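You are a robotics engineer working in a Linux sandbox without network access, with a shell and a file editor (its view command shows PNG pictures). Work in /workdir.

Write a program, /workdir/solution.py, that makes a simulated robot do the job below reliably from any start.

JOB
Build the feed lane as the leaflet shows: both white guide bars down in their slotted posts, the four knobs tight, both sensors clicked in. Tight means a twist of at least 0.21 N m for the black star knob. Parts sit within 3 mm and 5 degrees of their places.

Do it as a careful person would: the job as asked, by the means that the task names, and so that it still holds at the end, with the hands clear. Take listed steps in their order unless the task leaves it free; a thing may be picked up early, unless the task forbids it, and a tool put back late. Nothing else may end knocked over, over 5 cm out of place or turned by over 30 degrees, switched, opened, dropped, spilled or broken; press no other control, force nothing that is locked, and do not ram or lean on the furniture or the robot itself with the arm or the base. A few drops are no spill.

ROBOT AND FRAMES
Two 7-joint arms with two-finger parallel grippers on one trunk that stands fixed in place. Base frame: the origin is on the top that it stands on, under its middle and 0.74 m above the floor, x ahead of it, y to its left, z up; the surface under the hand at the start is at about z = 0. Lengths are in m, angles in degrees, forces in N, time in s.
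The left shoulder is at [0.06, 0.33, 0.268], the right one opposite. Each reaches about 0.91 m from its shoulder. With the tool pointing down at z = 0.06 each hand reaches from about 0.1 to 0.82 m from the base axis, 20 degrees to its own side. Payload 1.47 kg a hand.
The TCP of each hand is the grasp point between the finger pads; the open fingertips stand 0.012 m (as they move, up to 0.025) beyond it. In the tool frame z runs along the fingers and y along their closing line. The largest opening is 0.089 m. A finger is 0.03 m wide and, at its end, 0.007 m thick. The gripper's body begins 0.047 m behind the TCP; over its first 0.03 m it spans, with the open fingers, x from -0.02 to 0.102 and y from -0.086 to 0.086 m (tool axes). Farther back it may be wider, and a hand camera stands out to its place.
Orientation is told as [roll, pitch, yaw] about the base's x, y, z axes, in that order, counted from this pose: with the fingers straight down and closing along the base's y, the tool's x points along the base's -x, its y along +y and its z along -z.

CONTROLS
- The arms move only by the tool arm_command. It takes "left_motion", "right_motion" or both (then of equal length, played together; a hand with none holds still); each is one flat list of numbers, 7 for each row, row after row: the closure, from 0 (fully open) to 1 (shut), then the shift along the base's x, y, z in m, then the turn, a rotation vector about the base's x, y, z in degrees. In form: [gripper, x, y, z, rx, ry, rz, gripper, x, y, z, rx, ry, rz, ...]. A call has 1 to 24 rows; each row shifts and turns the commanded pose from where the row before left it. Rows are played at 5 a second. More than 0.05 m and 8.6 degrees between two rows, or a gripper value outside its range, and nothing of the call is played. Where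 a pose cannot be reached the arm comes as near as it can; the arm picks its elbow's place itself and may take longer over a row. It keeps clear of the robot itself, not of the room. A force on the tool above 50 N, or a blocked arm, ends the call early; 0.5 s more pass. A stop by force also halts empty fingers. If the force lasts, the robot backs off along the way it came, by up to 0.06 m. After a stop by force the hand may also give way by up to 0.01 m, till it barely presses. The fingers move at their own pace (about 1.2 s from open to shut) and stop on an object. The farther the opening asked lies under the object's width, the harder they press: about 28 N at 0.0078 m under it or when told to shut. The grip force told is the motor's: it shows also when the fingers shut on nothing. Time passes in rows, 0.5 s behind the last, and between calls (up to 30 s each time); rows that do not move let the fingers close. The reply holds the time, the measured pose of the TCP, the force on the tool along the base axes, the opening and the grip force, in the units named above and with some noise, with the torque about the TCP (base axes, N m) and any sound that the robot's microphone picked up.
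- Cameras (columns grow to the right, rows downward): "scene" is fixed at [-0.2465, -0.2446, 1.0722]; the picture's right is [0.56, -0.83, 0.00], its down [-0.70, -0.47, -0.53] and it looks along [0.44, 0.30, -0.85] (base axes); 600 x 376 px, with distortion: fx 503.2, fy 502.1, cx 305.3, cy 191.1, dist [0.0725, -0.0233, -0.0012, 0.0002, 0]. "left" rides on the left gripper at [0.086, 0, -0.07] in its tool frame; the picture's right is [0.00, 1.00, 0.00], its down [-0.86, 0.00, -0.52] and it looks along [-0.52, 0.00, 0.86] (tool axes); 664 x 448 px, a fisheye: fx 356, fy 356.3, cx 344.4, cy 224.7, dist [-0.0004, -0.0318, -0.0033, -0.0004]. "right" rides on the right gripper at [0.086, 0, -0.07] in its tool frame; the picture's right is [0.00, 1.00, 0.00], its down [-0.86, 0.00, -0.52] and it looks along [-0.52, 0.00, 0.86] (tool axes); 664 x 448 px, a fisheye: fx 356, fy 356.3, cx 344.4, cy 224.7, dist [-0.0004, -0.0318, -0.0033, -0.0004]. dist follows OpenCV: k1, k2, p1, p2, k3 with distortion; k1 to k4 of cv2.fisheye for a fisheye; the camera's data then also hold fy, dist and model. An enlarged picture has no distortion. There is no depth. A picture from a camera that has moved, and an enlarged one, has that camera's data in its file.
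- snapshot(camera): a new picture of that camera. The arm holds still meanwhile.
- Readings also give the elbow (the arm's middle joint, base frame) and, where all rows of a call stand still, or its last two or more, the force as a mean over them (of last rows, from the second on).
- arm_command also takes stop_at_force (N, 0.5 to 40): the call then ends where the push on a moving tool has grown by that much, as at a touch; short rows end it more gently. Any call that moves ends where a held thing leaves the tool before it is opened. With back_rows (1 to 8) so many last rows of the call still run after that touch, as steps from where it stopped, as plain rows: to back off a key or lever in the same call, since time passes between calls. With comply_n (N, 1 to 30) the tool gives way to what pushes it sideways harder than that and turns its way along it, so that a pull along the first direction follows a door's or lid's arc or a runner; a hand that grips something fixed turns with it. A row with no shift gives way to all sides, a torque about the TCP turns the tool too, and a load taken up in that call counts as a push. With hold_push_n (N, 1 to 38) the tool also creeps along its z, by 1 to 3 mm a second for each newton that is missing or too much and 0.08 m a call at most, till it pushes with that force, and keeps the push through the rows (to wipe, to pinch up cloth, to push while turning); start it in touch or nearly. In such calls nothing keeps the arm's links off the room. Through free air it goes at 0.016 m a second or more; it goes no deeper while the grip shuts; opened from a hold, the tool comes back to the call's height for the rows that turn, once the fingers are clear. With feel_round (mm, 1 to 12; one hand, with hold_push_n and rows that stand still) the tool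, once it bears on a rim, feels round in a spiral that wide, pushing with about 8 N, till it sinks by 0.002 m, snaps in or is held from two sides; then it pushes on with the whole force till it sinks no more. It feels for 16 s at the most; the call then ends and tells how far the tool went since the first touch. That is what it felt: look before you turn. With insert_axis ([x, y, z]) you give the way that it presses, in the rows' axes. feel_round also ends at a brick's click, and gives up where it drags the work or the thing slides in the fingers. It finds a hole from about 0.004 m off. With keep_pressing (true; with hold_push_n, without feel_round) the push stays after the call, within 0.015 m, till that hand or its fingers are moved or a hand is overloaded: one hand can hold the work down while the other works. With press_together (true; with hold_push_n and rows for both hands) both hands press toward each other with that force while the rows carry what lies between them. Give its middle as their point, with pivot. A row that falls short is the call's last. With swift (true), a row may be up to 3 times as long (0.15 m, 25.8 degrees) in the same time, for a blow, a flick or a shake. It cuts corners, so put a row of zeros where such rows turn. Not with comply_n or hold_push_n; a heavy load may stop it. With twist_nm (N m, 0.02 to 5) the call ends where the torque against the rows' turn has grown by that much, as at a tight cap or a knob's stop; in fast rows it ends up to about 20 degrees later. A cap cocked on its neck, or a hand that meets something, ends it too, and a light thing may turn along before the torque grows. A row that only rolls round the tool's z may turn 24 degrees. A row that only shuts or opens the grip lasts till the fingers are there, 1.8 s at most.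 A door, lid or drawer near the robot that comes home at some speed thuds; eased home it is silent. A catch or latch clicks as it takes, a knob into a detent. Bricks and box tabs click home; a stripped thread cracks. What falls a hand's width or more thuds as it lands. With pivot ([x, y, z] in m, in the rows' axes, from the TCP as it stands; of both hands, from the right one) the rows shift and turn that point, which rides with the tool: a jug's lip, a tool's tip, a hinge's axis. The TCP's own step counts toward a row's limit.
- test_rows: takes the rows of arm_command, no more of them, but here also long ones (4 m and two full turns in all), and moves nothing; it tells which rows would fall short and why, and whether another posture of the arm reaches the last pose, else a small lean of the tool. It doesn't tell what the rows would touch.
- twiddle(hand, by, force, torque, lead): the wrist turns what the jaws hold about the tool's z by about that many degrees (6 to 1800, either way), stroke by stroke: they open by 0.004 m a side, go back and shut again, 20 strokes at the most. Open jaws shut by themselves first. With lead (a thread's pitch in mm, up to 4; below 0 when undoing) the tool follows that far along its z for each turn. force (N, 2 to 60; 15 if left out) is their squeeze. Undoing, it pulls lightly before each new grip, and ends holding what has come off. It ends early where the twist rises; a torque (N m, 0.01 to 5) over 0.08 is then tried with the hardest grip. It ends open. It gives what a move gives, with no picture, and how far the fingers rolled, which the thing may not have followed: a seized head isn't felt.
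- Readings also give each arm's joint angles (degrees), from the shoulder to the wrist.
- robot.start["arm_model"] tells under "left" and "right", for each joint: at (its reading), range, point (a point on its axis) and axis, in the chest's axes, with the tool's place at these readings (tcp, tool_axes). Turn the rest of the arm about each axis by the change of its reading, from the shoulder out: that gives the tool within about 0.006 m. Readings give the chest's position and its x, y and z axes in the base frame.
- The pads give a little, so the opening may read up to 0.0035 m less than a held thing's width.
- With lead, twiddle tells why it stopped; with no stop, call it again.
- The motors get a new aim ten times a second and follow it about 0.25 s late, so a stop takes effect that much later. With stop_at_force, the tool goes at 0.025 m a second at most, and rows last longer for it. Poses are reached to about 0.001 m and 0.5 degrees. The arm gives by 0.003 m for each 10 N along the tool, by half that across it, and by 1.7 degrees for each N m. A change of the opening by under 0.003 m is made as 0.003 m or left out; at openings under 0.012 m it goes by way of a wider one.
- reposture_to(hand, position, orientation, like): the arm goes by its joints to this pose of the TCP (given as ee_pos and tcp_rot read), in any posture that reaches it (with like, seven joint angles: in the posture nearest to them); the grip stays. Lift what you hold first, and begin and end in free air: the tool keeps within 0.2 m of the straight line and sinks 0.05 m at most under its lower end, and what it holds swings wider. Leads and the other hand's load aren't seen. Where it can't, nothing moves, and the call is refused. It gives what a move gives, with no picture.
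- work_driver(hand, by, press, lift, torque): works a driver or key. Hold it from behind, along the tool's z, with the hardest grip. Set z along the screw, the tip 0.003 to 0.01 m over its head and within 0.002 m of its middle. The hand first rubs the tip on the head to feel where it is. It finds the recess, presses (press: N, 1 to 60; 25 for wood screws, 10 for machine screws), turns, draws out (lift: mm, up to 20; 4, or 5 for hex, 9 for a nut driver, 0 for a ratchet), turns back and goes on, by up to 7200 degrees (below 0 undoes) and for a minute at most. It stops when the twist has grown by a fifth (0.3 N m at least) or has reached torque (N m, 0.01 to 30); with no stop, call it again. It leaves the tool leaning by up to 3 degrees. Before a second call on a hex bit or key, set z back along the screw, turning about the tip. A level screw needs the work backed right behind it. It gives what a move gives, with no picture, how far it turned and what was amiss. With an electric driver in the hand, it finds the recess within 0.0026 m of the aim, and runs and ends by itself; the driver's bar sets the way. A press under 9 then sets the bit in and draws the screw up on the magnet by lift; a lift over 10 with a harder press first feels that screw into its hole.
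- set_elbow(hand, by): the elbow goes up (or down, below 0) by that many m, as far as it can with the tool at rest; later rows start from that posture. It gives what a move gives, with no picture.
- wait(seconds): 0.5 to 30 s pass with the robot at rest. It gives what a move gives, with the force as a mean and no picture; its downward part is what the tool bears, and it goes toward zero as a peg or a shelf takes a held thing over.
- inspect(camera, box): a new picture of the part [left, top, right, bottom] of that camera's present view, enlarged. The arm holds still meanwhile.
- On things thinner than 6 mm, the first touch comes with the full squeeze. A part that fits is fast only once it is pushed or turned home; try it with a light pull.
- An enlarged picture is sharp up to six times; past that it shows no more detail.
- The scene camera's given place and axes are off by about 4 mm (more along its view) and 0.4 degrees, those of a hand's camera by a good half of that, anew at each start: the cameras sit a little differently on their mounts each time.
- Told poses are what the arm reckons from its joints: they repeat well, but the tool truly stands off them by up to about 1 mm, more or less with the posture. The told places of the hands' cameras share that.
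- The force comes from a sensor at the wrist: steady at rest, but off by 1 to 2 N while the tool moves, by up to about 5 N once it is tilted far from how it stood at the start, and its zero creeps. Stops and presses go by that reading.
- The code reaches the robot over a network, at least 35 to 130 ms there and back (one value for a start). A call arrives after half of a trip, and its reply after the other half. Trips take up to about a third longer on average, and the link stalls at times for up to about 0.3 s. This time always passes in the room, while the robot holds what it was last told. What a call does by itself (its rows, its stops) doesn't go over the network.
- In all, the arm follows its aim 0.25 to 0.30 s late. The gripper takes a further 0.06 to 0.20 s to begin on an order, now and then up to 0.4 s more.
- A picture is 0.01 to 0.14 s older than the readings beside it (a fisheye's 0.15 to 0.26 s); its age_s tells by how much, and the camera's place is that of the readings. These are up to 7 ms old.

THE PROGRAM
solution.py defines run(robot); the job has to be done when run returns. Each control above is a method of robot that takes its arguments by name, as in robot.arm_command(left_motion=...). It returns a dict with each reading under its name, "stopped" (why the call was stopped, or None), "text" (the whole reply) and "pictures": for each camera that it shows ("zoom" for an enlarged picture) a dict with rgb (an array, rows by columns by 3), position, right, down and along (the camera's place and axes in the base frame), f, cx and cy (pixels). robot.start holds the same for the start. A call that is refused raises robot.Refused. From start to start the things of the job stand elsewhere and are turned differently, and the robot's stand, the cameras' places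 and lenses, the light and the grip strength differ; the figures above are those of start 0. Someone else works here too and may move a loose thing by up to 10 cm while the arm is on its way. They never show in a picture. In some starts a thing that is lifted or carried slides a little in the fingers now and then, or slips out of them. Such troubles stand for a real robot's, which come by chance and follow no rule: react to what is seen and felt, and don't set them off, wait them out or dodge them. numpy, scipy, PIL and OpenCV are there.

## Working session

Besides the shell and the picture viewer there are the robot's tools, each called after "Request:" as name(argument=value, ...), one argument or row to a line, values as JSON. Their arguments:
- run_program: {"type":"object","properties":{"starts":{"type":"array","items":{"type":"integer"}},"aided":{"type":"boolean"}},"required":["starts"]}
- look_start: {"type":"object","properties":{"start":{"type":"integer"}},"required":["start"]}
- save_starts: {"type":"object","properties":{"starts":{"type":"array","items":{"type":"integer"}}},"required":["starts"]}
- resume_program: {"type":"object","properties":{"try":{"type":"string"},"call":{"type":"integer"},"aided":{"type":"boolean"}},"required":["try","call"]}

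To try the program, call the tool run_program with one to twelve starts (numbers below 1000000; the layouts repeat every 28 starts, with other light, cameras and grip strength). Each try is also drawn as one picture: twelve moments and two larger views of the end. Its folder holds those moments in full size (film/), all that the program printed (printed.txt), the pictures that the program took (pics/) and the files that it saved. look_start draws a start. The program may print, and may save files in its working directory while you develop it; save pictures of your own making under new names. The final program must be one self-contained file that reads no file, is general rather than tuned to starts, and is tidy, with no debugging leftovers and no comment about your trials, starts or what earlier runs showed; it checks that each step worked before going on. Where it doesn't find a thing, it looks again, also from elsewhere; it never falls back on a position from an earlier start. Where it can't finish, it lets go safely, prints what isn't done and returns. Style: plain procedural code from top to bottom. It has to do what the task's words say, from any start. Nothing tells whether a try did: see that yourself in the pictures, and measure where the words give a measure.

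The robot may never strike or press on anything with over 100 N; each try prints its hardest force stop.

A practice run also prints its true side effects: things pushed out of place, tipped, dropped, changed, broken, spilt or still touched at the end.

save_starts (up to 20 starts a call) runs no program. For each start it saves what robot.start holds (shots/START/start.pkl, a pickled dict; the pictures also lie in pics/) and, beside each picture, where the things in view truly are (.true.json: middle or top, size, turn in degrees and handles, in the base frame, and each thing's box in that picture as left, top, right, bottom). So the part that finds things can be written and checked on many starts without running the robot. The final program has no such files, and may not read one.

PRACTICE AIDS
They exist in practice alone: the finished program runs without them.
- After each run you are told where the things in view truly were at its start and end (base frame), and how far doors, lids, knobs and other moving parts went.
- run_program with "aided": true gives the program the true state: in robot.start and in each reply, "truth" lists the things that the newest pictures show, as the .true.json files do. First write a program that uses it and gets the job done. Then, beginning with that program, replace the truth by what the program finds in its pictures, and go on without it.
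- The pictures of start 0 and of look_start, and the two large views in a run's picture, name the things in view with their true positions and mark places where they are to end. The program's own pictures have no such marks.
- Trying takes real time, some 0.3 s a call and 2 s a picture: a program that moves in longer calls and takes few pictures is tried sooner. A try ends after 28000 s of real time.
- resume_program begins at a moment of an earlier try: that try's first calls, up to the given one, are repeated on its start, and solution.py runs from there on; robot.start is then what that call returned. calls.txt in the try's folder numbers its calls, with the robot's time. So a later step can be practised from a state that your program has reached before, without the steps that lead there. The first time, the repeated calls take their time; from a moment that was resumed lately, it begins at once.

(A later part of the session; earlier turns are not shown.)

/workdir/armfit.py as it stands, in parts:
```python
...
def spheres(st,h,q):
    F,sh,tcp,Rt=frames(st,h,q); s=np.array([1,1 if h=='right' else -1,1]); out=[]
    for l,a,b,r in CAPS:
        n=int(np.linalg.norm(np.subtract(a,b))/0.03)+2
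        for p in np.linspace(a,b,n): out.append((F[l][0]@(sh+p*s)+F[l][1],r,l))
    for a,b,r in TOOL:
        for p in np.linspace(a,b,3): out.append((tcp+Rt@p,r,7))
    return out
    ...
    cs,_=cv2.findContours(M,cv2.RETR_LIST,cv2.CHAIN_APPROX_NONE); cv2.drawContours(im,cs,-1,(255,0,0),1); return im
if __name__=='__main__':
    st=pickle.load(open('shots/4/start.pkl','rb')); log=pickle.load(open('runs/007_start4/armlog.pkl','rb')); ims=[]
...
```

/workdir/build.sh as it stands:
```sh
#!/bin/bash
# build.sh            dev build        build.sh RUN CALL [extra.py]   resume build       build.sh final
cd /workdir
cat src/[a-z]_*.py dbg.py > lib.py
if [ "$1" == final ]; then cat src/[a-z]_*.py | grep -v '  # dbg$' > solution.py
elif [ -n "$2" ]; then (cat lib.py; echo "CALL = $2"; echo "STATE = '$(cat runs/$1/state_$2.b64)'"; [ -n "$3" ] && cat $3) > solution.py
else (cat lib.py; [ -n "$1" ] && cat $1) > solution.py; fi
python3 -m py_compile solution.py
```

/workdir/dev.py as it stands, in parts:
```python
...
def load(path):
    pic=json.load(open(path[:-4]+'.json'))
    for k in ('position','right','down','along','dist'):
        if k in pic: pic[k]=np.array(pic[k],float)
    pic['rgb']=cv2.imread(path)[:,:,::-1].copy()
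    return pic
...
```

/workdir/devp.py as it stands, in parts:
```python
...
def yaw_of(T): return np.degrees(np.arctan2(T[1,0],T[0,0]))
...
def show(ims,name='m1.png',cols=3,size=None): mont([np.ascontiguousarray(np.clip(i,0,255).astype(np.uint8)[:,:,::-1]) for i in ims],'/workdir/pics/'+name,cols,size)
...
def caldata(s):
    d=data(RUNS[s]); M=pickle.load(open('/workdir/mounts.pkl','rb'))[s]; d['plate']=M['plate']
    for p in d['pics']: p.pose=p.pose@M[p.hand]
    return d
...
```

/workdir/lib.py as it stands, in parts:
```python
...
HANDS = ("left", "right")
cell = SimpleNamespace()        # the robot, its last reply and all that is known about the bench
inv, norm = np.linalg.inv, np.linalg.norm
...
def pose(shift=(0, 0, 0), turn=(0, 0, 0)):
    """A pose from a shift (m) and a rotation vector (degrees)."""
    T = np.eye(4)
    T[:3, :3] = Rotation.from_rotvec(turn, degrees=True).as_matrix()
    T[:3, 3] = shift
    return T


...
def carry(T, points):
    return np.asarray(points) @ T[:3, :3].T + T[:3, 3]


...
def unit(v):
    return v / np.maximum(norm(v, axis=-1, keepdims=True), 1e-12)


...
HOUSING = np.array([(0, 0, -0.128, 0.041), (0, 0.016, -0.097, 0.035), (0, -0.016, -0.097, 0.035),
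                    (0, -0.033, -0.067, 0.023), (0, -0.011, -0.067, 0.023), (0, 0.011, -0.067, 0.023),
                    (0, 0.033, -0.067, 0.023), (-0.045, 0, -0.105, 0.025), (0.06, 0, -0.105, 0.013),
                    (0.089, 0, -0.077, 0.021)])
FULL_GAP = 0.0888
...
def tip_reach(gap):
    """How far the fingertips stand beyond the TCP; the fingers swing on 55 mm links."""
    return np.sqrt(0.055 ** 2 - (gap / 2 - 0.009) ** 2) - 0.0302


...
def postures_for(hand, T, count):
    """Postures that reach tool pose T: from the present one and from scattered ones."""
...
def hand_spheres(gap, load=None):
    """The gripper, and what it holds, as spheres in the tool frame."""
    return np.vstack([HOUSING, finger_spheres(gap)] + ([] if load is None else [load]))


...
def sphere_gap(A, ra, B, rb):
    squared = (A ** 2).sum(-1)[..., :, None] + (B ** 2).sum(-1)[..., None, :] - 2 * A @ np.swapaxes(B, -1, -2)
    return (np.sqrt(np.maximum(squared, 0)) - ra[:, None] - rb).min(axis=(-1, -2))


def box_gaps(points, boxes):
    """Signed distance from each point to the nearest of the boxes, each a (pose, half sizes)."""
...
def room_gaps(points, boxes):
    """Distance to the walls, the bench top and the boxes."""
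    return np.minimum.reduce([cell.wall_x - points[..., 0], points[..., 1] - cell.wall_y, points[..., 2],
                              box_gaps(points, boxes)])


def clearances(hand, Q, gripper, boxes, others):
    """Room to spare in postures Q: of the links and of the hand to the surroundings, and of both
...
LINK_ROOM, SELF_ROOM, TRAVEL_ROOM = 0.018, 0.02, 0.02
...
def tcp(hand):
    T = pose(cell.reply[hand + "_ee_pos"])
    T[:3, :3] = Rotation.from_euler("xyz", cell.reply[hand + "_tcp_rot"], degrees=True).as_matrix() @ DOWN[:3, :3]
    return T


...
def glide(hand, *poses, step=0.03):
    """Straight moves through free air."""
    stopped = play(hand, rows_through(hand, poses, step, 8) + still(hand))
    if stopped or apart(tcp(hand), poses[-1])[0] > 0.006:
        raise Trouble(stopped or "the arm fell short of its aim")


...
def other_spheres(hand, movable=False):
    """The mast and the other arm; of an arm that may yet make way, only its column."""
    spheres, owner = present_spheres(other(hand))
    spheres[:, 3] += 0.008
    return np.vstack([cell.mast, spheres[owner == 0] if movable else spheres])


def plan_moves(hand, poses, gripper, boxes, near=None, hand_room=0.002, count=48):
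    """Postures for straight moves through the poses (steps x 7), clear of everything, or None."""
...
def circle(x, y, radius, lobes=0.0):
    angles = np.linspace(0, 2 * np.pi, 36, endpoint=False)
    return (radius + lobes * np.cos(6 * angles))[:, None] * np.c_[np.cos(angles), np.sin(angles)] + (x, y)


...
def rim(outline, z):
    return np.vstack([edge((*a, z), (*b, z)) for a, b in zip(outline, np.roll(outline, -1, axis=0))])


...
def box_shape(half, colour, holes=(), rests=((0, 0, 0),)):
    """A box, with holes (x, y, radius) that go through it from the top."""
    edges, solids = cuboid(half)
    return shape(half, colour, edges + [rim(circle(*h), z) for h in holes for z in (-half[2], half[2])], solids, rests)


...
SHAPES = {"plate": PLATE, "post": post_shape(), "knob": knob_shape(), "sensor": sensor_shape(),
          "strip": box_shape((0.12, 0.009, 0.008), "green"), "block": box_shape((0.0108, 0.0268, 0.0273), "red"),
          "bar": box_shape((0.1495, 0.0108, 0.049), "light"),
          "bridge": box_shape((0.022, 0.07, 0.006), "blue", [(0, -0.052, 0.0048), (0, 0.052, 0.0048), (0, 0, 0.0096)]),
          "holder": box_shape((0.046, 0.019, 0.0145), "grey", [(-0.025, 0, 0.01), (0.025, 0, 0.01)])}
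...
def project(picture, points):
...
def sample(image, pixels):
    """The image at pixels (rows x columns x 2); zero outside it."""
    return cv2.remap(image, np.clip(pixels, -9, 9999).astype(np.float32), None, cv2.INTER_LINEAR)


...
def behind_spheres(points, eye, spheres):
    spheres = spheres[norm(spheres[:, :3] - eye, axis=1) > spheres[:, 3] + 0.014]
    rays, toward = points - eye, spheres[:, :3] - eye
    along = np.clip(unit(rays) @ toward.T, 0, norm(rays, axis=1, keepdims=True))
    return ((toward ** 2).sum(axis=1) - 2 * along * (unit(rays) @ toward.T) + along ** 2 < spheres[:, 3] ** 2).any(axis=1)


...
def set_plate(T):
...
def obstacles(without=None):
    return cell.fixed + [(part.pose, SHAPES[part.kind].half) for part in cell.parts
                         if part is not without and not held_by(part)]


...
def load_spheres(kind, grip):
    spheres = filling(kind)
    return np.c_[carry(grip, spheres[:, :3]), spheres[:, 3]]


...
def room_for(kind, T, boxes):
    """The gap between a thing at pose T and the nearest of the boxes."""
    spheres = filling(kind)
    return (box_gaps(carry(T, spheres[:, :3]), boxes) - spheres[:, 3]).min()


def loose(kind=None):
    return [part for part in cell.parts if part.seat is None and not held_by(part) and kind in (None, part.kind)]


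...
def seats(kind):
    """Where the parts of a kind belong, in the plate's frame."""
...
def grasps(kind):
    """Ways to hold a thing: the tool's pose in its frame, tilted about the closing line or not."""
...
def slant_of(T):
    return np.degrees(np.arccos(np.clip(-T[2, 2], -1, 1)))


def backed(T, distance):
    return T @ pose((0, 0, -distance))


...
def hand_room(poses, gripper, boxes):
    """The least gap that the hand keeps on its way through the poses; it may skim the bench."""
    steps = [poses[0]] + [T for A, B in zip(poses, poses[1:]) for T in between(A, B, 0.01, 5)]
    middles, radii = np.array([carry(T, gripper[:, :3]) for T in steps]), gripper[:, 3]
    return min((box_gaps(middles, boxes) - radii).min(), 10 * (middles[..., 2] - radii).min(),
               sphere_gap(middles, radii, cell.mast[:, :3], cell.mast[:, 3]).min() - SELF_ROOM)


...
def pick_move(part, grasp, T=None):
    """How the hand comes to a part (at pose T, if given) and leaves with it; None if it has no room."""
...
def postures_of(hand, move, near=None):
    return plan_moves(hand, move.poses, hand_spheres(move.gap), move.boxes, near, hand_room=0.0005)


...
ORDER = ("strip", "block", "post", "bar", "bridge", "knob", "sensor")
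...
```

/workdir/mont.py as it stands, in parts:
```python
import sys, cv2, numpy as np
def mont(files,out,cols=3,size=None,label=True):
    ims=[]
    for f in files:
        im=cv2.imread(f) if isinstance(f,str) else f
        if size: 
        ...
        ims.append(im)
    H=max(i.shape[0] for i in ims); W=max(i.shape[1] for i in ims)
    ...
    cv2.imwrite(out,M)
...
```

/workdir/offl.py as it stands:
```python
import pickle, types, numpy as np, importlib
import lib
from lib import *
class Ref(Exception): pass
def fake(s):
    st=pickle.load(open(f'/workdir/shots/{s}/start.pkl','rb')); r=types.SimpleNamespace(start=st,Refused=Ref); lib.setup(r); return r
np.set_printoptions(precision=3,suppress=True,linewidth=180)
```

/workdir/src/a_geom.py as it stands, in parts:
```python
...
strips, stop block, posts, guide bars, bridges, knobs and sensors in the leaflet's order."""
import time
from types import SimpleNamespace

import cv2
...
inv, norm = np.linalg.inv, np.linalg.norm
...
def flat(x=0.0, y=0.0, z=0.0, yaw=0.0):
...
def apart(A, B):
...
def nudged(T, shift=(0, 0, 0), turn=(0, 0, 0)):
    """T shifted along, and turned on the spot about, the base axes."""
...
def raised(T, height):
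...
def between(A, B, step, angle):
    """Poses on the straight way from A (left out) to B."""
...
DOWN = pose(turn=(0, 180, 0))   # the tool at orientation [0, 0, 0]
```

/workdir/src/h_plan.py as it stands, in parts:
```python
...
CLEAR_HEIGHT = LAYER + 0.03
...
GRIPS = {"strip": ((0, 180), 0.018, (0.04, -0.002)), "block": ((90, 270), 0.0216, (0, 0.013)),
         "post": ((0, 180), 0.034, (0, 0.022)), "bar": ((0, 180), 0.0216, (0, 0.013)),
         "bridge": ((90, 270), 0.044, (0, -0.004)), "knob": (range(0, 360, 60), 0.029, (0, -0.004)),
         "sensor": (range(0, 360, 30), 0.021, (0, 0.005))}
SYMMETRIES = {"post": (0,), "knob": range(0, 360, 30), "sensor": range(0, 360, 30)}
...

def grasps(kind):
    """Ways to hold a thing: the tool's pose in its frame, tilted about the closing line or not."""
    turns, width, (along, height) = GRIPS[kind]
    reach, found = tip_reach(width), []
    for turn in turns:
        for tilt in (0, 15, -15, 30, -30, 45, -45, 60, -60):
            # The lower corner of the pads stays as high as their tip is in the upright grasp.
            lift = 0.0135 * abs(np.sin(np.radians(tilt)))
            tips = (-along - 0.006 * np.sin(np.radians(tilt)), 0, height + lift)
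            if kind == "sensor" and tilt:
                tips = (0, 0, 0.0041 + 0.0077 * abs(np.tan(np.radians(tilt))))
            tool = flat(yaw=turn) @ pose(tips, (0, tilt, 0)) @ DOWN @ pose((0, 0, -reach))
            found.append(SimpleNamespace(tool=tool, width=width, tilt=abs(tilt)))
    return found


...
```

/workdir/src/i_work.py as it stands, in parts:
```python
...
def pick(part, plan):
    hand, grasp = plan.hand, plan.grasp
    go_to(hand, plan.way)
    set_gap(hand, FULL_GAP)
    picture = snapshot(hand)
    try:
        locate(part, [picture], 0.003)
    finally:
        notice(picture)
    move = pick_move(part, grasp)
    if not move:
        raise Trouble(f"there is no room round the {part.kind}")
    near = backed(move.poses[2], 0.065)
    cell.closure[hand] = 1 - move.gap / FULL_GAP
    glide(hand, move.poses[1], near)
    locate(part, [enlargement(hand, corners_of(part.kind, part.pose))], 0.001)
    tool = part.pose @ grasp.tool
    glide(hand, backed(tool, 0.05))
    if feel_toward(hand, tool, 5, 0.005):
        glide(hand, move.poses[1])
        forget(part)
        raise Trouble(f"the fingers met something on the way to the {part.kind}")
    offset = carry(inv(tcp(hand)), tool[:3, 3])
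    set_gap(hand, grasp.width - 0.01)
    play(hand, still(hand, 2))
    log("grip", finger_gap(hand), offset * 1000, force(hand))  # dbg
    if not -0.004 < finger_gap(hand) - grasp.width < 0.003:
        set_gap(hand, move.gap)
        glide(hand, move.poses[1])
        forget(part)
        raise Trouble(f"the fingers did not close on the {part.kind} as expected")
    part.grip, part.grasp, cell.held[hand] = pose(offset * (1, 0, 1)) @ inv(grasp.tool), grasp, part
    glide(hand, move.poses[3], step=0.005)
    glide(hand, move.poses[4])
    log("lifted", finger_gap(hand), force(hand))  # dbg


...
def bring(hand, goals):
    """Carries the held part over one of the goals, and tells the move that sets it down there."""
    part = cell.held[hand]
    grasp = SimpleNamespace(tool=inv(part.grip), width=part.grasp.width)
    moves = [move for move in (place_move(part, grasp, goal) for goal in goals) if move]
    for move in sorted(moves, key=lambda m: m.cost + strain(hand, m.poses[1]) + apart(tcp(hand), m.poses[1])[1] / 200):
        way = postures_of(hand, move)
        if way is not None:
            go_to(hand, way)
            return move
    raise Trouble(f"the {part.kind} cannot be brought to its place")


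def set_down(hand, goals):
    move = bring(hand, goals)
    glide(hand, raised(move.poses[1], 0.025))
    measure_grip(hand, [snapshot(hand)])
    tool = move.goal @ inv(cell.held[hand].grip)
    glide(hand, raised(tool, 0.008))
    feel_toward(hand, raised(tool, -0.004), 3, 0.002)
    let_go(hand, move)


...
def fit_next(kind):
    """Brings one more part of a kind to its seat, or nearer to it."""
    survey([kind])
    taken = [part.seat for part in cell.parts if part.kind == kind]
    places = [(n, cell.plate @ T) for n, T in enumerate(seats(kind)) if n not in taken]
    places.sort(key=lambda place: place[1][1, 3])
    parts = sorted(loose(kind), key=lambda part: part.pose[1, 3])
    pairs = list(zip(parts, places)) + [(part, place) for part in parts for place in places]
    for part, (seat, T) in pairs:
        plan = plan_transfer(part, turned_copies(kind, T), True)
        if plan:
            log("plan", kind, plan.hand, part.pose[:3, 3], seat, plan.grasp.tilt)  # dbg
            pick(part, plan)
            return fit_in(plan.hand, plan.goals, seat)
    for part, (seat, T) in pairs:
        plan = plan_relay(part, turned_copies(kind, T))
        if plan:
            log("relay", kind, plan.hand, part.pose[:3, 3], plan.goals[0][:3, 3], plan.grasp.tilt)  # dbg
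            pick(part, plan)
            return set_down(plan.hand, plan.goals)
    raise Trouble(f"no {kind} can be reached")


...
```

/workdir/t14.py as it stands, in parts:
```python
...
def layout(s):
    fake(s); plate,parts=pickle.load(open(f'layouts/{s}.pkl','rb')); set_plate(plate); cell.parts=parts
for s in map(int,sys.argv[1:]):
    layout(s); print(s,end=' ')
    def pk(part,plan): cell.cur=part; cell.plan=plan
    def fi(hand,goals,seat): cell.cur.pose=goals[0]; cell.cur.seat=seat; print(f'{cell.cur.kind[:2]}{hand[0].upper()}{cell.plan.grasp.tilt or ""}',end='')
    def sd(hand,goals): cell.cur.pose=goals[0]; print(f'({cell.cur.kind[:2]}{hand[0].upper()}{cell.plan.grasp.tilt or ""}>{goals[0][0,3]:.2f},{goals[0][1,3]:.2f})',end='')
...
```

```bash
cd /workdir && cat > t15.py <<'EOF'
from devp import *
import sys
def layout(s,upto):
    fake(s); plate,parts=pickle.load(open(f'layouts/{s}.pkl','rb')); set_plate(plate); cell.parts=parts
    for kind in ORDER[:ORDER.index(upto)]:
        cell.parts=[p for p in cell.parts if p.kind!=kind]+[SimpleNamespace(kind=kind,pose=plate@T,seat=n,sure=True) for n,T in enumerate(seats(kind))]
def why(hand,move):
    g=hand_spheres(move.gap); poses=move.poses; out=[]
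    w=[round(norm(carry(T,(0,0,-0.247))-cell.arms[hand].points[0]),2) for T in poses]
    if max(w)>0.725: return f'far{max(w)}'
    mid=np.array([carry(T,g[:,:3]) for T in poses]); r=(room_gaps(mid,move.boxes)-g[:,3]).min(1)
    if r.min()<0.0005: return f'room{r}'
    for T in poses[1:3]:
        Q=postures_for(hand,T,100)
        if not len(Q): out.append('noIK'); continue
        l,h,o=clearances(hand,Q,g,move.boxes,other_spheres(hand,True)); k=np.argmax(np.minimum(l,o)); out.append(f'{len(Q)}:{l[k]*1000:.0f}/{o[k]*1000:.0f}')
    return ' '.join(out)+(' OK' if postures_of(hand,move) is not None else '')
if __name__=='__main__':
  for a in sys.argv[1:]:
    s,kind,y=a.split(','); layout(int(s),kind); part=min(loose(kind),key=lambda p:abs(p.pose[1,3]-float(y)))
    print('==',a,part.pose[:3,3],'axis',part.pose[:3,2],'plate',cell.plate[:2,3])
    for g in grasps(kind):
        tool=part.pose@g.tool
        if slant_of(tool)>62 or abs(tool[2,1])>0.3: continue
        m=pick_move(part,g)
        gr=hand_spheres(g.width+0.008); room=hand_room([backed(tool,0.2),tool],gr,obstacles(part))
        if m or room>-0.01: print(' z',tool[:3,2].round(2),'x',tool[:3,0].round(2),round(room*1000,1),*([why(h,m) for h in HANDS] if m else []),sep=' | ')
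EOF
python3 t15.py 2,sensor,-0.41 3,sensor,0.07 4,sensor,-0.69 4,sensor,-0.54 6,sensor,-0.59 7,sensor,-0.44 10,sensor,-0.18 10,sensor,-0.38 12,sensor,-0.43 12,sensor,-0.55 13,sensor,-0.32 9,block,0.28
```

```text
== 2,sensor,-0.41 [ 0.276 -0.415  0.013] axis [-0.994  0.105 -0.017] plate [ 0.234 -0.2  ]
== 3,sensor,0.07 [0.417 0.068 0.013] axis [ 0.978 -0.208 -0.017] plate [0.235 0.199]
== 4,sensor,-0.69 [ 0.564 -0.687  0.013] axis [ 0.891 -0.454 -0.017] plate [ 0.285 -0.25 ]
 z | [-0.78  0.4  -0.48] | x | [-0.43  0.22  0.87] | 6.8 | far1.65 | far1.2
 z | [-0.64  0.33 -0.69] | x | [-0.62  0.32  0.72] | 32.7 | far1.48 | far1.02
 z | [-0.46  0.23 -0.86] | x | [-0.76  0.39  0.52] | 62.3 | far1.37 | far0.9
 z | [-0.46  0.23 -0.86] | x | [ 0.76 -0.39 -0.52] | 62.3 | far1.37 | far0.9
== 4,sensor,-0.54 [ 0.56  -0.544  0.013] axis [ 0.682 -0.731 -0.017] plate [ 0.285 -0.25 ]
 z | [-0.6   0.64 -0.48] | x | [-0.33  0.35  0.87] | 6.8 | far1.59 | far1.11
 z | [-0.49  0.53 -0.69] | x | [-0.47  0.51  0.72] | 32.7 | far1.4 | far0.93
 z | [-0.35  0.38 -0.86] | x | [-0.58  0.63  0.52] | 54.6 | far1.28 | far0.81
 z | [-0.35  0.38 -0.86] | x | [ 0.58 -0.63 -0.52] | 55.9 | far1.28 | far0.81
== 6,sensor,-0.59 [ 0.335 -0.589  0.013] axis [-0.682  0.731 -0.017] plate [ 0.286 -0.25 ]
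 z | [ 0.49 -0.53 -0.69] | x | [ 0.47 -0.51  0.72] | -9.3
 z | [ 0.35 -0.38 -0.86] | x | [ 0.58 -0.63  0.52] | 16.6 | far0.82 | 15:183/72 87:37/85 OK
 z | [ 0.35 -0.38 -0.86] | x | [-0.58  0.63 -0.52] | -5.3
== 7,sensor,-0.44 [ 0.041 -0.443  0.013] axis [-0.391  0.92  -0.017] plate [ 0.285 -0.249]
 z | [ 0.34 -0.81 -0.48] | x | [ 0.19 -0.45  0.87] | 6.8 | 87:87/24 83:37/-50 | 45:172/24 34:61/-42
 z | [ 0.28 -0.66 -0.69] | x | [ 0.27 -0.64  0.72] | 32.7 | 83:220/23 77:89/-46 | 56:106/30 9:99/-38
 z | [ 0.2  -0.47 -0.86] | x | [ 0.33 -0.79  0.52] | 62.3 | 87:220/-15 74:108/-44 | 69:156/-7 2:129/-56
 z | [ 0.2  -0.47 -0.86] | x | [-0.33  0.79 -0.52] | 62.3 | 81:220/-15 63:129/-44 | 65:157/-7 4:102/-36
== 10,sensor,-0.18 [ 0.077 -0.183  0.013] axis [ 0.866  0.5   -0.017] plate [0.284 0.049]
== 10,sensor,-0.38 [ 0.227 -0.376  0.013] axis [-0.616 -0.788 -0.017] plate [0.284 0.049]
 z | [ 0.54  0.69 -0.48] | x | [0.3  0.38 0.87] | 6.8 | far1.19 | room[-0.152 -0.152  0.001  0.011 -0.14 ]
 z | [ 0.44  0.57 -0.69] | x | [0.43 0.55 0.72] | 32.7 | far1.03 | room[-0.019 -0.019  0.004  0.014 -0.014]
 z | [ 0.32  0.41 -0.86] | x | [0.53 0.68 0.52] | 62.3 | far0.93 | 71:23/60 16:43/51
 z | [ 0.32  0.41 -0.86] | x | [-0.53 -0.68 -0.52] | 62.3 | far0.93 | 85:23/66 13:37/51
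== 12,sensor,-0.43 [ 0.276 -0.435  0.013] axis [-0.996  0.087 -0.017] plate [ 0.285 -0.051]
 z | [ 0.87 -0.08 -0.48] | x | [ 0.48 -0.04  0.87] | 6.8 | far0.81 | 68:175/86 15:37/-4
 z | [ 0.72 -0.06 -0.69] | x | [ 0.69 -0.06  0.72] | 32.7 | far0.76 | 80:107/-15 10:99/-1
 z | [ 0.51 -0.04 -0.86] | x | [ 0.85 -0.07  0.52] | 62.3 | far0.76 | 41:63/-1 3:129/22
 z | [ 0.51 -0.04 -0.86] | x | [-0.85  0.07 -0.52] | 62.3 | far0.76 | 48:131/-1 5:129/22
== 12,sensor,-0.55 [ 0.414 -0.552  0.013] axis [ 0.682 -0.731 -0.017] plate [ 0.285 -0.051]
 z | [-0.6   0.64 -0.48] | x | [-0.33  0.35  0.87] | 6.8 | far1.51 | far1.0
 z | [-0.49  0.53 -0.69] | x | [-0.47  0.51  0.72] | 32.7 | far1.34 | far0.82
 z | [-0.35  0.38 -0.86] | x | [-0.58  0.63  0.52] | 62.3 | far1.21 | room[-0.001 -0.001  0.007  0.017 -0.   ]
 z | [-0.35  0.38 -0.86] | x | [ 0.58 -0.63 -0.52] | 62.3 | far1.21 | room[-0.014 -0.014  0.007  0.017 -0.013]
== 13,sensor,-0.32 [ 0.17  -0.319  0.013] axis [-0.715  0.691 -0.105] plate [ 0.287 -0.15 ]
 z | [ 0.56 -0.54 -0.63] | x | [ 0.45 -0.44  0.78] | 13.0
 z | [ 0.42 -0.41 -0.81] | x | [ 0.58 -0.56  0.59] | 26.4 | 87:220/35 88:110/-32 | 60:172/43 10:110/-24
 z | [ 0.42 -0.41 -0.81] | x | [-0.58  0.56 -0.59] | 26.4 | 86:220/35 89:110/-32 | 72:155/43 8:110/-24
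== 9,block,0.28 [0.159 0.283 0.027] axis [ 0. -0.  1.] plate [0.284 0.05 ]
 z | [-0.  0. -1.] | x | [0.38 0.93 0.  ] | 16.8 | 72:215/1 13:81/0 | 83:220/-7 82:81/-8
 z | [ 0.1   0.24 -0.97] | x | [0.37 0.89 0.26] | 28.6 | 68:220/25 9:76/5 | 82:220/17 93:76/-3
 z | [-0.1  -0.24 -0.97] | x | [ 0.37  0.89 -0.26] | 8.8 | 72:125/17 5:99/2 | far0.77
 z | [ 0.19  0.46 -0.87] | x | [0.33 0.8  0.5 ] | 32.3 | 74:220/65 23:78/11 | 83:220/57 94:79/3
 z | [-0.19 -0.46 -0.87] | x | [ 0.33  0.8  -0.5 ] | 3.1 | 80:220/62 18:87/10 | far0.88
 z | [ 0.27  0.65 -0.71] | x | [0.27 0.65 0.71] | 33.1 | 61:220/40 84:86/15 | 89:218/40 88:88/7
 z | [-0.27 -0.65 -0.71] | x | [ 0.27  0.65 -0.71] | -1.5
 z | [-0.  0. -1.] | x | [-0.38 -0.93 -0.  ] | 16.8 | 77:220/1 11:81/0 | 53:207/-7 53:81/-8
 z | [-0.1  -0.24 -0.97] | x | [-0.37 -0.89  0.26] | 8.8 | 64:220/17 11:99/2 | far0.77
 z | [ 0.1   0.24 -0.97] | x | [-0.37 -0.89 -0.26] | 28.6 | 77:120/25 7:76/5 | 83:220/17 77:76/-3
 z | [-0.19 -0.46 -0.87] | x | [-0.33 -0.8   0.5 ] | 3.1 | 75:220/62 22:87/10 | far0.88
 z | [ 0.19  0.46 -0.87] | x | [-0.33 -0.8  -0.5 ] | 32.3 | 73:220/65 18:79/11 | 81:220/57 85:79/3
 z | [-0.27 -0.65 -0.71] | x | [-0.27 -0.65  0.71] | -1.5
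 z | [ 0.27  0.65 -0.71] | x | [-0.27 -0.65 -0.71] | 14.6 | 75:220/34 94:52/15 | 88:171/34 89:88/7
 z | [-0.33 -0.8  -0.5 ] | x | [-0.19 -0.46  0.87] | -1.1
```

```bash
cd /workdir && python3 - <<'EOF'
s=open('src/h_plan.py').read()
a=s.index('def grasps(')
s=s[:a]+'''def tilted_tool(tips, tilt, width):
    """The tool with its fingertips at a point, closing along y and tilted about that line."""
    return pose(tips, (0, tilt, 0)) @ DOWN @ pose((0, 0, -tip_reach(width)))


def seat_grasps(kind):
    """Ways to hold a part while it is fitted, as poses of the tool in the part's frame."""
    turns, width, (along, height) = GRIPS[kind]
    found = []
    for tilt in {"knob": (0,), "sensor": (0, 45, -45, 55, -55)}.get(kind, (0, 15, -15)):
        if kind == "sensor":        # the pads stay off the flange
            tips = (0, 0, height - 0.001 * bool(tilt) + 0.0077 * abs(np.tan(np.radians(tilt))))
        else:                       # the pads' lower corner stays at one height
            tips = (-along, 0, height + 0.0135 * abs(np.sin(np.radians(tilt))))
        found += [SimpleNamespace(tool=flat(yaw=turn) @ tilted_tool(tips, tilt, width), width=width, cost=0) for turn in turns]
    return found


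def bench_grasps(part):
    """Ways to hold a thing, however it rests, for moving it about the bench."""
    half, found = SHAPES[part.kind].half, []
    round_about_z = part.kind in ("knob", "sensor") and abs(part.pose[2, 2]) > 0.9
    for T in [part.pose @ flat(yaw=turn) for turn in (range(0, 180, 60) if round_about_z else (0,))]:
        top = T[2, 3] + np.abs(T[2, :3]) @ half
        for axis in (1,) if round_about_z else range(3):
            width = 2 * half[axis]
            if width > 0.07 or abs(T[2, axis]) > 0.3 or (part.kind, axis) == ("post", 0) and abs(T[2, 2]) > 0.9:
                continue
            heading = np.degrees(np.arctan2(T[1, axis], T[0, axis]))
            for turn, tilt, aside in product((90, -90), range(-60, 61, 15), (0, 0.007, -0.007)):
                lean = np.sin(np.radians(tilt))
                tips = (aside - 0.008 * lean, 0, max(top - 0.03, 0.0025) + 0.0135 * abs(lean))
                tool = inv(part.pose) @ flat(*T[:2, 3], 0, heading + turn) @ tilted_tool(tips, tilt, width)
                if (box_gaps(carry(tool, HOUSING[:, :3]), [(pose(), half)]) - HOUSING[:, 3]).min() > 0.004:
                    found.append(SimpleNamespace(tool=tool, width=width, cost=100 * abs(aside) + 20 * width))
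    return found


def slant_of(T):
    return np.degrees(np.arccos(np.clip(-T[2, 2], -1, 1)))


def backed(T, distance):
    return T @ pose((0, 0, -distance))


def cleared(T, spheres):
    """T raised until the spheres, given in its frame, are over everything on the bench."""
    return raised(T, max(CLEAR_HEIGHT - (carry(T, spheres[:, :3])[:, 2] - spheres[:, 3]).min(), 0.002))


def hand_room(poses, gripper, boxes):
    """The least gap that the hand keeps on its way through the poses; it may skim the bench."""
    steps = [poses[0]] + [T for A, B in zip(poses, poses[1:]) for T in between(A, B, 0.012, 5)]
    middles, radii = np.array([carry(T, gripper[:, :3]) for T in steps]), gripper[:, 3]
    columns = np.vstack([cell.mast] + [arm.spheres[arm.links == 0] for arm in cell.arms.values()])
    return min((box_gaps(middles, boxes) - radii).min(), 10 * (middles[..., 2] - radii).min(),
               sphere_gap(middles, radii, columns[:, :3], columns[:, 3]).min() - SELF_ROOM)


def strain(hand, move):
    """Grows as a move comes too near to the shoulder or to the end of the arm's reach."""
    distances = norm([carry(T, (0, 0, -0.247)) - cell.arms[hand].points[0] for T in move.poses], axis=1)
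    return np.inf if distances.max() > 0.72 else \\
        30 * max(distances.max() - 0.6, 0.25 - distances.min(), 0) + distances.mean()


def near_boxes(part, T):
    return [(B, half) for B, half in obstacles(part) if box_gaps(T[None, :3, 3], [(B, half + (0, 0, 1))])[0] < 0.4]


def pick_move(part, grasp, T):
    """How the hand comes to a part at pose T and leaves with it; None if it has no room."""
    tool = T @ grasp.tool
    if slant_of(tool) > 62:
        return None
    load, boxes = load_spheres(part.kind, inv(grasp.tool)), near_boxes(part, tool)
    if hand_room([tool], hand_spheres(grasp.width + 0.008), boxes) < 0.0015:
        return None
    for spare, back in product((0.018, 0.012, 0.008), (0.04, 0.11)):
        gripper, out = hand_spheres(grasp.width + spare), backed(tool, back)
        start, lifts = cleared(out, gripper), [raised(tool, 0.01), raised(out, 0.01), cleared(out, np.vstack([gripper, load]))]
        room = hand_room([start, out, tool], gripper, boxes)
        if room > (0.0015 if spare < 0.01 else 0.004) and \\
                (slant_of(tool) < 5 or hand_room(lifts, load, boxes) > 0.001):
            look = start @ pose((max(load[:, 0].max() - 0.07, 0), 0, 0))
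            return SimpleNamespace(poses=[look, start, out, tool, *lifts], tool=tool, gap=grasp.width + spare, grasp=grasp,
                                   boxes=boxes, ways={}, cost=grasp.cost + slant_cost(tool) - 200 * min(room, 0.012) - 50 * spare)
    return None


def place_move(part, grasp, T):
    """How the hand sets a part down at pose T and leaves it; None if it has no room."""
    tool = T @ grasp.tool
    if slant_of(tool) > 62:
        return None
    gripper, boxes = hand_spheres(grasp.width + 0.008), near_boxes(part, tool)
    start = cleared(tool, np.vstack([gripper, load_spheres(part.kind, inv(grasp.tool))]))
    poses = [start, tool, backed(tool, 0.04), cleared(backed(tool, 0.04), gripper)]
    room = hand_room(poses, gripper, boxes)
    return None if room < 0.001 else SimpleNamespace(poses=poses, tool=tool, gap=grasp.width + 0.008, goal=T, boxes=boxes,
                                                     ways={}, cost=slant_cost(tool) - 100 * min(room, 0.012))


def slant_cost(tool):
    return slant_of(tool) / 15 + (slant_of(tool) / 30) ** 2


def postures_of(hand, move, near=None):
    if hand not in move.ways:
        move.ways[hand] = plan_moves(hand, move.poses, hand_spheres(move.gap), move.boxes, near, hand_room=0.0005)
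    return move.ways[hand]


def picks_of(part, grasps, T):
    """The hands and moves that can take a part from pose T, the easiest first."""
    moves = [move for move in (pick_move(part, grasp, T) for grasp in grasps) if move]
    options = [(move.cost + strain(hand, move), hand, move) for move in moves for hand in HANDS]
    return sorted((option for option in options if np.isfinite(option[0])), key=lambda option: option[0])


def turned_copies(kind, T):
    return [T @ flat(yaw=turn) for turn in SYMMETRIES.get(kind, (0, 180))]


def plan_transfer(part, picks, goals, tries=30):
    """The easiest of the picks after which the same hand can set the part down at one of the goals."""
    options = []
    for cost, hand, pick in picks:
        for place in (place_move(part, pick.grasp, goal) for goal in goals):
            if place and np.isfinite(strain(hand, place)):
                options.append((cost + place.cost + strain(hand, place) + apart(pick.tool, place.tool)[1] / 200, hand, pick, place))
    for _, hand, pick, place in sorted(options, key=lambda option: option[0]):
        if tries > 0 and pick.ways.get(hand, True) is not None:
            tries -= 1
            way = postures_of(hand, pick)
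            if way is not None and postures_of(hand, place, way[-1]) is not None:
                return SimpleNamespace(hand=hand, grasp=pick.grasp, way=way, goals=goals)
    return None


def plan_fitting(part, T, seat, tries=30):
    return plan_transfer(part, picks_of(part, seat_grasps(part.kind), T), turned_copies(part.kind, seat), tries)


def free_spots(part, target):
    """Places on free bench, those between the arms and toward the target first."""
    xs, ys = np.arange(0.13, cell.wall_x - 0.14, 0.015), cell.plate[1, 3] + np.arange(-0.54, 0.55, 0.015)
    points = np.stack(np.meshgrid(xs, ys, [0.005]), axis=-1).reshape(-1, 3)
    room = box_gaps(points, obstacles(part)) - np.sort(SHAPES[part.kind].half)[1 - (part.kind == "bar")]
    columns = np.array([(0.03, 0, 0)] + [arm.points[0] * (1, 1, 0) for arm in cell.arms.values()])
    crowding = np.maximum(0.2 - norm(points[:, None] - columns, axis=2).min(axis=1), 0)
    cost = np.abs(points[:, 1] - target[1] / 3) + 0.3 * np.abs(points[:, 0] - 0.3) + 2 * crowding - 5 * np.minimum(room, 0.07)
    chosen = []
    for k in np.argsort(cost):
        if room[k] > 0.02 and all(norm(points[k, :2] - c) > 0.08 for c in chosen):
            chosen.append(points[k, :2])
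    return chosen[:10]


def resting_poses(part, spot):
    """Poses at a spot on the bench: upright, and as the part rests now if that is otherwise."""
    half, up = SHAPES[part.kind].half, np.argmax(np.abs(part.pose[2, :3]))
    level = Rotation.align_vectors([np.sign(part.pose[2, up]) * np.array([0, 0, 1])], [part.pose[:3, up]])[0]
    rests = [flat(z=half[2])]
    if part.pose[2, 2] < 0.9:
        rests.append(nudged(part.pose, (0, 0, half[up]) - part.pose[:3, 3], level.as_rotvec(degrees=True)))
    poses = [flat(*spot, 0, yaw) @ rest for rest in rests for yaw in (0, 90, 180, 270, 45, 135, 225, 315)]
    return [T for T in poses if room_for(part.kind, T, obstacles(part)) > 0.018]


def reachable_picks(part):
    """A few different picks that can be made of a part as it rests."""
    picks, counts = [], {}
    for option in picks_of(part, seat_grasps(part.kind) + bench_grasps(part), part.pose)[:120]:
        _, hand, move = option
        sort = hand, part.pose[2, 2] < 0.9 and move.grasp.tool[2, 2] < -0.4
        if counts.get(sort, 0) < 2 and postures_of(hand, move) is not None:
            counts[sort] = counts.get(sort, 0) + 1
            picks.append(option)
    return picks


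def plan_relay(part, seat):
    """A transfer to a place on the bench from which the part can then go to its seat."""
    picks = reachable_picks(part)
    for spot in free_spots(part, seat[:3, 3]) if picks else ():
        for T in resting_poses(part, spot):
            plan = plan_transfer(part, picks, [T], 4)
            if plan and plan_fitting(part, T, seat, 4):
                return plan
    return None
'''
open('src/h_plan.py','w').write(s)
s=open('src/a_geom.py').read()
s=s.replace("import time\n","import time\nfrom itertools import product\n")
open('src/a_geom.py','w').write(s)
s=open('src/i_work.py').read()
s=s.replace("plan_transfer(part, turned_copies(kind, T), True)","plan_fitting(part, part.pose, T)").replace("plan_relay(part, turned_copies(kind, T))","plan_relay(part, T)")
s=s.replace("plan.grasp.tilt","slant_of(part.pose @ plan.grasp.tool)")
s=s.replace('''    move = pick_move(part, grasp)
''','''    move = pick_move(part, grasp, part.pose)
''').replace('''    near = backed(move.poses[2], 0.065)
    cell.closure[hand] = 1 - move.gap / FULL_GAP
    glide(hand, move.poses[1], near)
''','''    start, out, tool, *lifts = move.poses[1:]
    cell.closure[hand] = 1 - move.gap / FULL_GAP
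    glide(hand, start, raised(out, 0.025))
''').replace('''    tool = part.pose @ grasp.tool
    glide(hand, backed(tool, 0.05))
''','''    back = apart(out, tool)[0]
    tool = part.pose @ grasp.tool
    glide(hand, backed(tool, back))
''').replace("glide(hand, move.poses[1])\n        forget","glide(hand, out, start)\n        forget").replace('''    glide(hand, move.poses[3], step=0.005)
    glide(hand, move.poses[4])
''','''    shift = tcp(hand) @ inv(move.tool)
    glide(hand, shift @ lifts[0], step=0.005)
    glide(hand, shift @ lifts[1], shift @ lifts[2], step=0.02)
''').replace("m.cost + strain(hand, m.poses[1]) + apart(tcp(hand), m.poses[1])[1]","m.cost + strain(hand, m) + apart(tcp(hand), m.tool)[1]").replace("raised(move.poses[1], 0.025)","raised(move.tool, 0.025)")
open('src/i_work.py','w').write(s)
EOF
sed -i 's/{cell.plan.grasp.tilt or ""}/{cell.sl or ""}/g; s/cell.plan=plan$/cell.plan=plan; cell.sl=round(slant_of(part.pose@plan.grasp.tool))/' t14.py
./build.sh; export OMP_NUM_THREADS=1; timeout 550 python3 t14.py 0 1 2 3 4 5 6 > o1.txt 2>&1 & timeout 550 python3 t14.py 7 8 9 10 11 12 13 > o2.txt 2>&1; wait; cat o1.txt o2.txt
```

```text
0 stR stL blL poR poL poL (poL15>0.39,0.13) poL15 baR baL brR brL knR knL knL !! no knob can be reached [array([0.094, 0.029, 0.012])]  seR46 seR36 
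1 stR stR (blL>0.45,-0.10) blR poR poR15 poL baR baL brR brL knR knR knR seR36 seR 
2 stR stR blR poR poR15 poL poL baR baR15 brR brL knR knR knL knL seR46 (seR30>0.39,0.05) seL45 
3 stL stL blL poR poL poL poL15 baL baL15 brR brL knL knR knL knL seL46 (seL>0.39,0.12)[2] seL35 
4 stR stR (blL>0.45,-0.14) blR poR poR poL poR15 baR15 baR brR (brL30>0.27,0.05) brR knR knR knR knL (seR15>0.45,-0.14) seL45 (seR30>0.45,-0.14)[3] seR 
5 stR stR blR poR poR poL baR baR brR brL knR knL knL knL seR46 seR55 
6 stR !! no strip can be reached [array([ 0.384, -0.238,  0.008])]  blR poR poR poL poL baR baR brR brL knR knR knL (knR30>0.30,0.04)[2] knR seR46 seR36 
7 stR stR blR poR poR poL poL baR baR15 brR brL knR knR knR knL (seR30>0.45,-0.14)[3] seR45 !! no sensor can be reached [array([ 0.188, -0.405,  0.013])]  
8 stR stR (blL>0.45,-0.13) blR poR poR poL baR baR brR brL knL (knR30>0.45,-0.13) knR (knL30>0.45,-0.13) knR 
9 stL (blR15>0.45,-0.04) blR poR poR poL poL baR1 baL brR brL15 knL knL knL knL seR46 seR46 
10 stL blL poR poR poL poL baR baL brR brL knR knR knR knL seR46 (seL>0.45,0.06)[4] seR35 
11 stR stR blR poR poR poR poL baR baR brR brL knR knR knL knL seR46 seR 
12 stR !! no strip can be reached [array([0.39 , 0.016, 0.008])]  blR poR poR poL poR baR baL brR brL knR knL knL !! no knob can be reached [array([ 0.182, -0.251,  0.012])]  (seR30>0.46,-0.07)[4] seR (seR30>0.46,-0.07)[4] seR 
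13 stR stR blR poR poR poR poL baR baR brR brR knR knR knR knL seR46 !! no sensor can be reached [array([ 0.17 , -0.319,  0.013])]  
```

```bash
cd /workdir && cat > t16.py <<'EOF'
from t15 import *
for a in sys.argv[1:]:
    s,kind,y=a.split(',')
    for upto in ('strip','bar','bridge',kind):
        if ORDER.index(upto)>ORDER.index(kind): continue
        layout(int(s),upto); part=min(loose(kind),key=lambda p:abs(p.pose[1,3]-float(y)))
        P=picks_of(part, seat_grasps(kind)+bench_grasps(part), part.pose); R=reachable_picks(part)
        best=max((hand_room([part.pose@g.tool],hand_spheres(g.width+0.008),obstacles(part)),round(slant_of(part.pose@g.tool))) for g in bench_grasps(part))
        print(a,upto,len(P),[(h,round(slant_of(m.tool)),m.grasp.width,round(m.gap,3)) for _,h,m in R],'best room',np.round(best,4), [why(h,m) for _,h,m in P[:2]] if not R else '')
    print('  rel plate',carry(inv(cell.plate),part.pose[:3,3]),yaw_of(part.pose))
EOF
python3 t16.py 0,knob,0.029 6,strip,-0.238 12,strip,0.016 7,sensor,-0.405 12,knob,-0.251 13,sensor,-0.319; python3 - <<'EOF'
from devp import *
ims=[]
for s,c in ((0,(0.094,0.029,0.012)),(6,(0.384,-0.238,0.016)),(12,(0.39,0.016,0.016)),(7,(0.188,-0.405,0.013)),(12,(0.182,-0.251,0.012)),(13,(0.17,-0.319,0.013))):
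    fake(s); d=caldata(s); c=np.array(c); best=None
    for p in d['pics']:
        if p.fisheye is None: continue
        uv=project(p,c)
        if not(60<uv[0]<600 and 50<uv[1]<300) or behind_spheres(c[None],p.pose[:3,3],p.spheres)[0]: continue
        k=norm(c-p.pose[:3,3])+3*norm((c-p.pose[:3,3])[:2])
        if best is None or k<best[0]: best=(k,p)
    p=best[1]; g=np.linspace(0.15,-0.15,500); X,Y=np.meshgrid(g,g,indexing='ij')
    ims.append(sample(p.rgb,project(p,c+np.dstack([X,Y,0*X])))*1.4)
show(ims,'m1.png',3)
EOF
```

```text
0,knob,0.029 strip 0 [] best room [-0.02 15.  ] []
0,knob,0.029 bar 0 [] best room [-0.005 30.   ] []
0,knob,0.029 bridge 0 [] best room [-0.005 60.   ] []
0,knob,0.029 knob 0 [] best room [-0.005 60.   ] []
  rel plate [-0.142 -0.172  0.012] -0.6500135931055439
6,strip,-0.238 strip 0 [] best room [-0.006 15.   ] []
6,strip,-0.238 strip 0 [] best room [-0.006 15.   ] []
  rel plate [0.099 0.012 0.008] 88.60144527872744
12,strip,0.016 strip 0 [] best room [-0. 15.] []
12,strip,0.016 strip 0 [] best room [-0. 15.] []
  rel plate [0.105 0.067 0.008] 89.23020502015349
7,sensor,-0.405 strip 0 [] best room [ 0.001 45.   ] []
7,sensor,-0.405 bar 0 [] best room [ 0.001 45.   ] []
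7,sensor,-0.405 bridge 0 [] best room [ 0.001 45.   ] []
7,sensor,-0.405 sensor 0 [] best room [ 0.001 45.   ] []
  rel plate [-0.097 -0.156  0.013] 33.000000000000014
12,knob,-0.251 strip 8 [('left', 0, 0.029, 0.047), ('left', 0, np.float64(0.03), np.float64(0.048)), ('right', 0, 0.029, 0.047), ('right', 0, np.float64(0.03), np.float64(0.048))] best room [0.011 0.   ] 
12,knob,-0.251 bar 4 [('left', 0, 0.029, 0.037), ('left', 0, np.float64(0.03), np.float64(0.048)), ('right', 0, 0.029, 0.037), ('right', 0, np.float64(0.03), np.float64(0.048))] best room [0.004 0.   ] 
12,knob,-0.251 bridge 4 [('left', 0, 0.029, 0.037), ('left', 0, np.float64(0.03), np.float64(0.048)), ('right', 0, 0.029, 0.037), ('right', 0, np.float64(0.03), np.float64(0.048))] best room [0.004 0.   ] 
12,knob,-0.251 knob 0 [] best room [ 0.001 60.   ] []
  rel plate [-0.103 -0.2    0.012] -0.13405128450506223
13,sensor,-0.319 strip 0 [] best room [-0.001 15.   ] []
13,sensor,-0.319 bar 0 [] best room [-0.004  0.   ] []
13,sensor,-0.319 bridge 0 [] best room [-0.004  0.   ] []
13,sensor,-0.319 sensor 0 [] best room [-0.004  0.   ] []
  rel plate [-0.117 -0.169  0.013] -43.99999999999999
```

View /workdir/pics/m1.png

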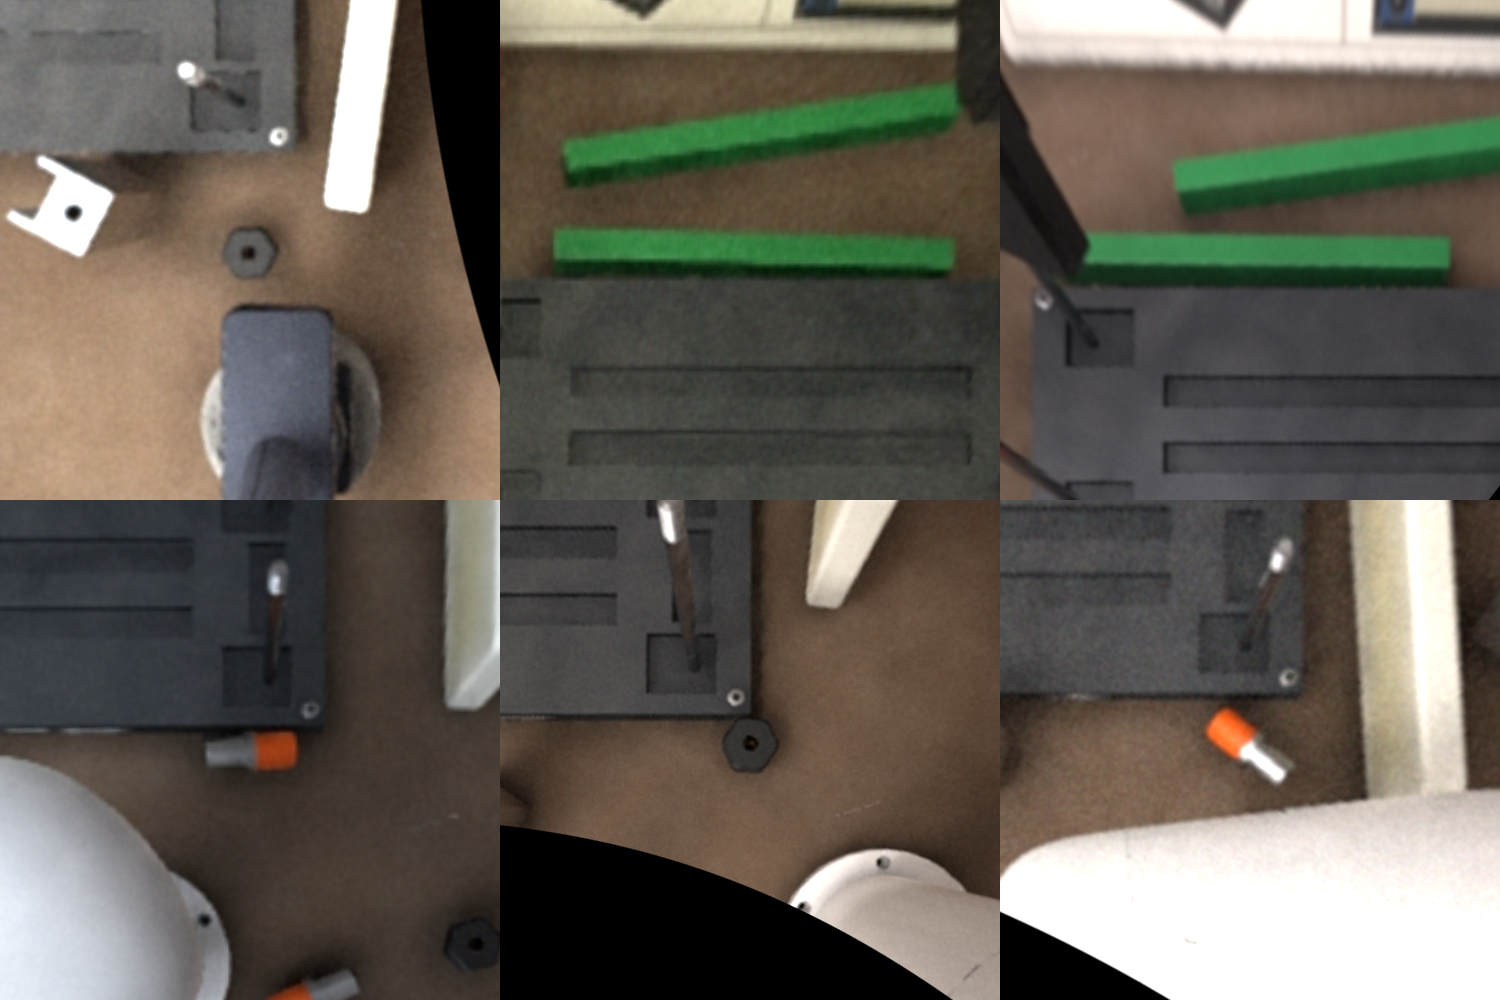

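```bash
cd /workdir && cat > t17.py <<'EOF'
from devp import *
import sys
c=np.array([0.02,0,0.08]); L=[]
for s in (0,2,3,5,9,10,11,13):
    fake(s); d=caldata(s)
    for i,p in enumerate(d['pics']):
        if p.fisheye is None: continue
        uv=project(p,c)
        if not(70<uv[0]<600 and 70<uv[1]<300) or behind_spheres(c[None],p.pose[:3,3],p.spheres[len(cell.mast):])[0]: continue
        v=p.pose[:3,3]-c; L.append((norm(v),np.degrees(np.arctan2(v[1],v[0])),np.degrees(np.arcsin(v[2]/norm(v))),s,i,p))
L.sort(key=lambda l:l[0]); ch=[]
for l in L:
    if all(abs(l[1]-m[1])+abs(l[2]-m[2])>22 for m in ch): ch.append(l)
ims=[]
exec(open('mastm.py').read())
for r,az,el,s,i,p in ch[:8]:
    z=unit(c-p.pose[:3,3]); x=unit(np.cross(z,(0,0,1))); y=np.cross(z,x)
    g=np.linspace(-0.13,0.13,470); X,Y=np.meshgrid(g,g)
    im=np.clip(sample(p.rgb,project(p,c+X[...,None]*x+Y[...,None]*y))*1.8,0,255).astype(np.uint8).copy()
    for P in MODEL:
        v=P-p.pose[:3,3]; q=v/(v@z)*r; cv2.circle(im,(int(235+q@x/0.26*470),int(235+q@y/0.26*470)),0,(0,255,255),-1)
    cv2.putText(im,f'{s}/{i} az{az:.0f} el{el:.0f}',(5,20),0,0.6,(255,255,0),1); ims.append(im)
show(ims,'m1.png',4)
EOF
cat > mastm.py <<'EOF'
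MODEL=np.vstack([box_shape((0.085,0.028,0.02),None).edges[:,:3]+(-0.02,0,0.105), rim(circle(0,0,0.055),0)[:,:3]])
EOF
python3 t17.py
```

```text
(no output)
```

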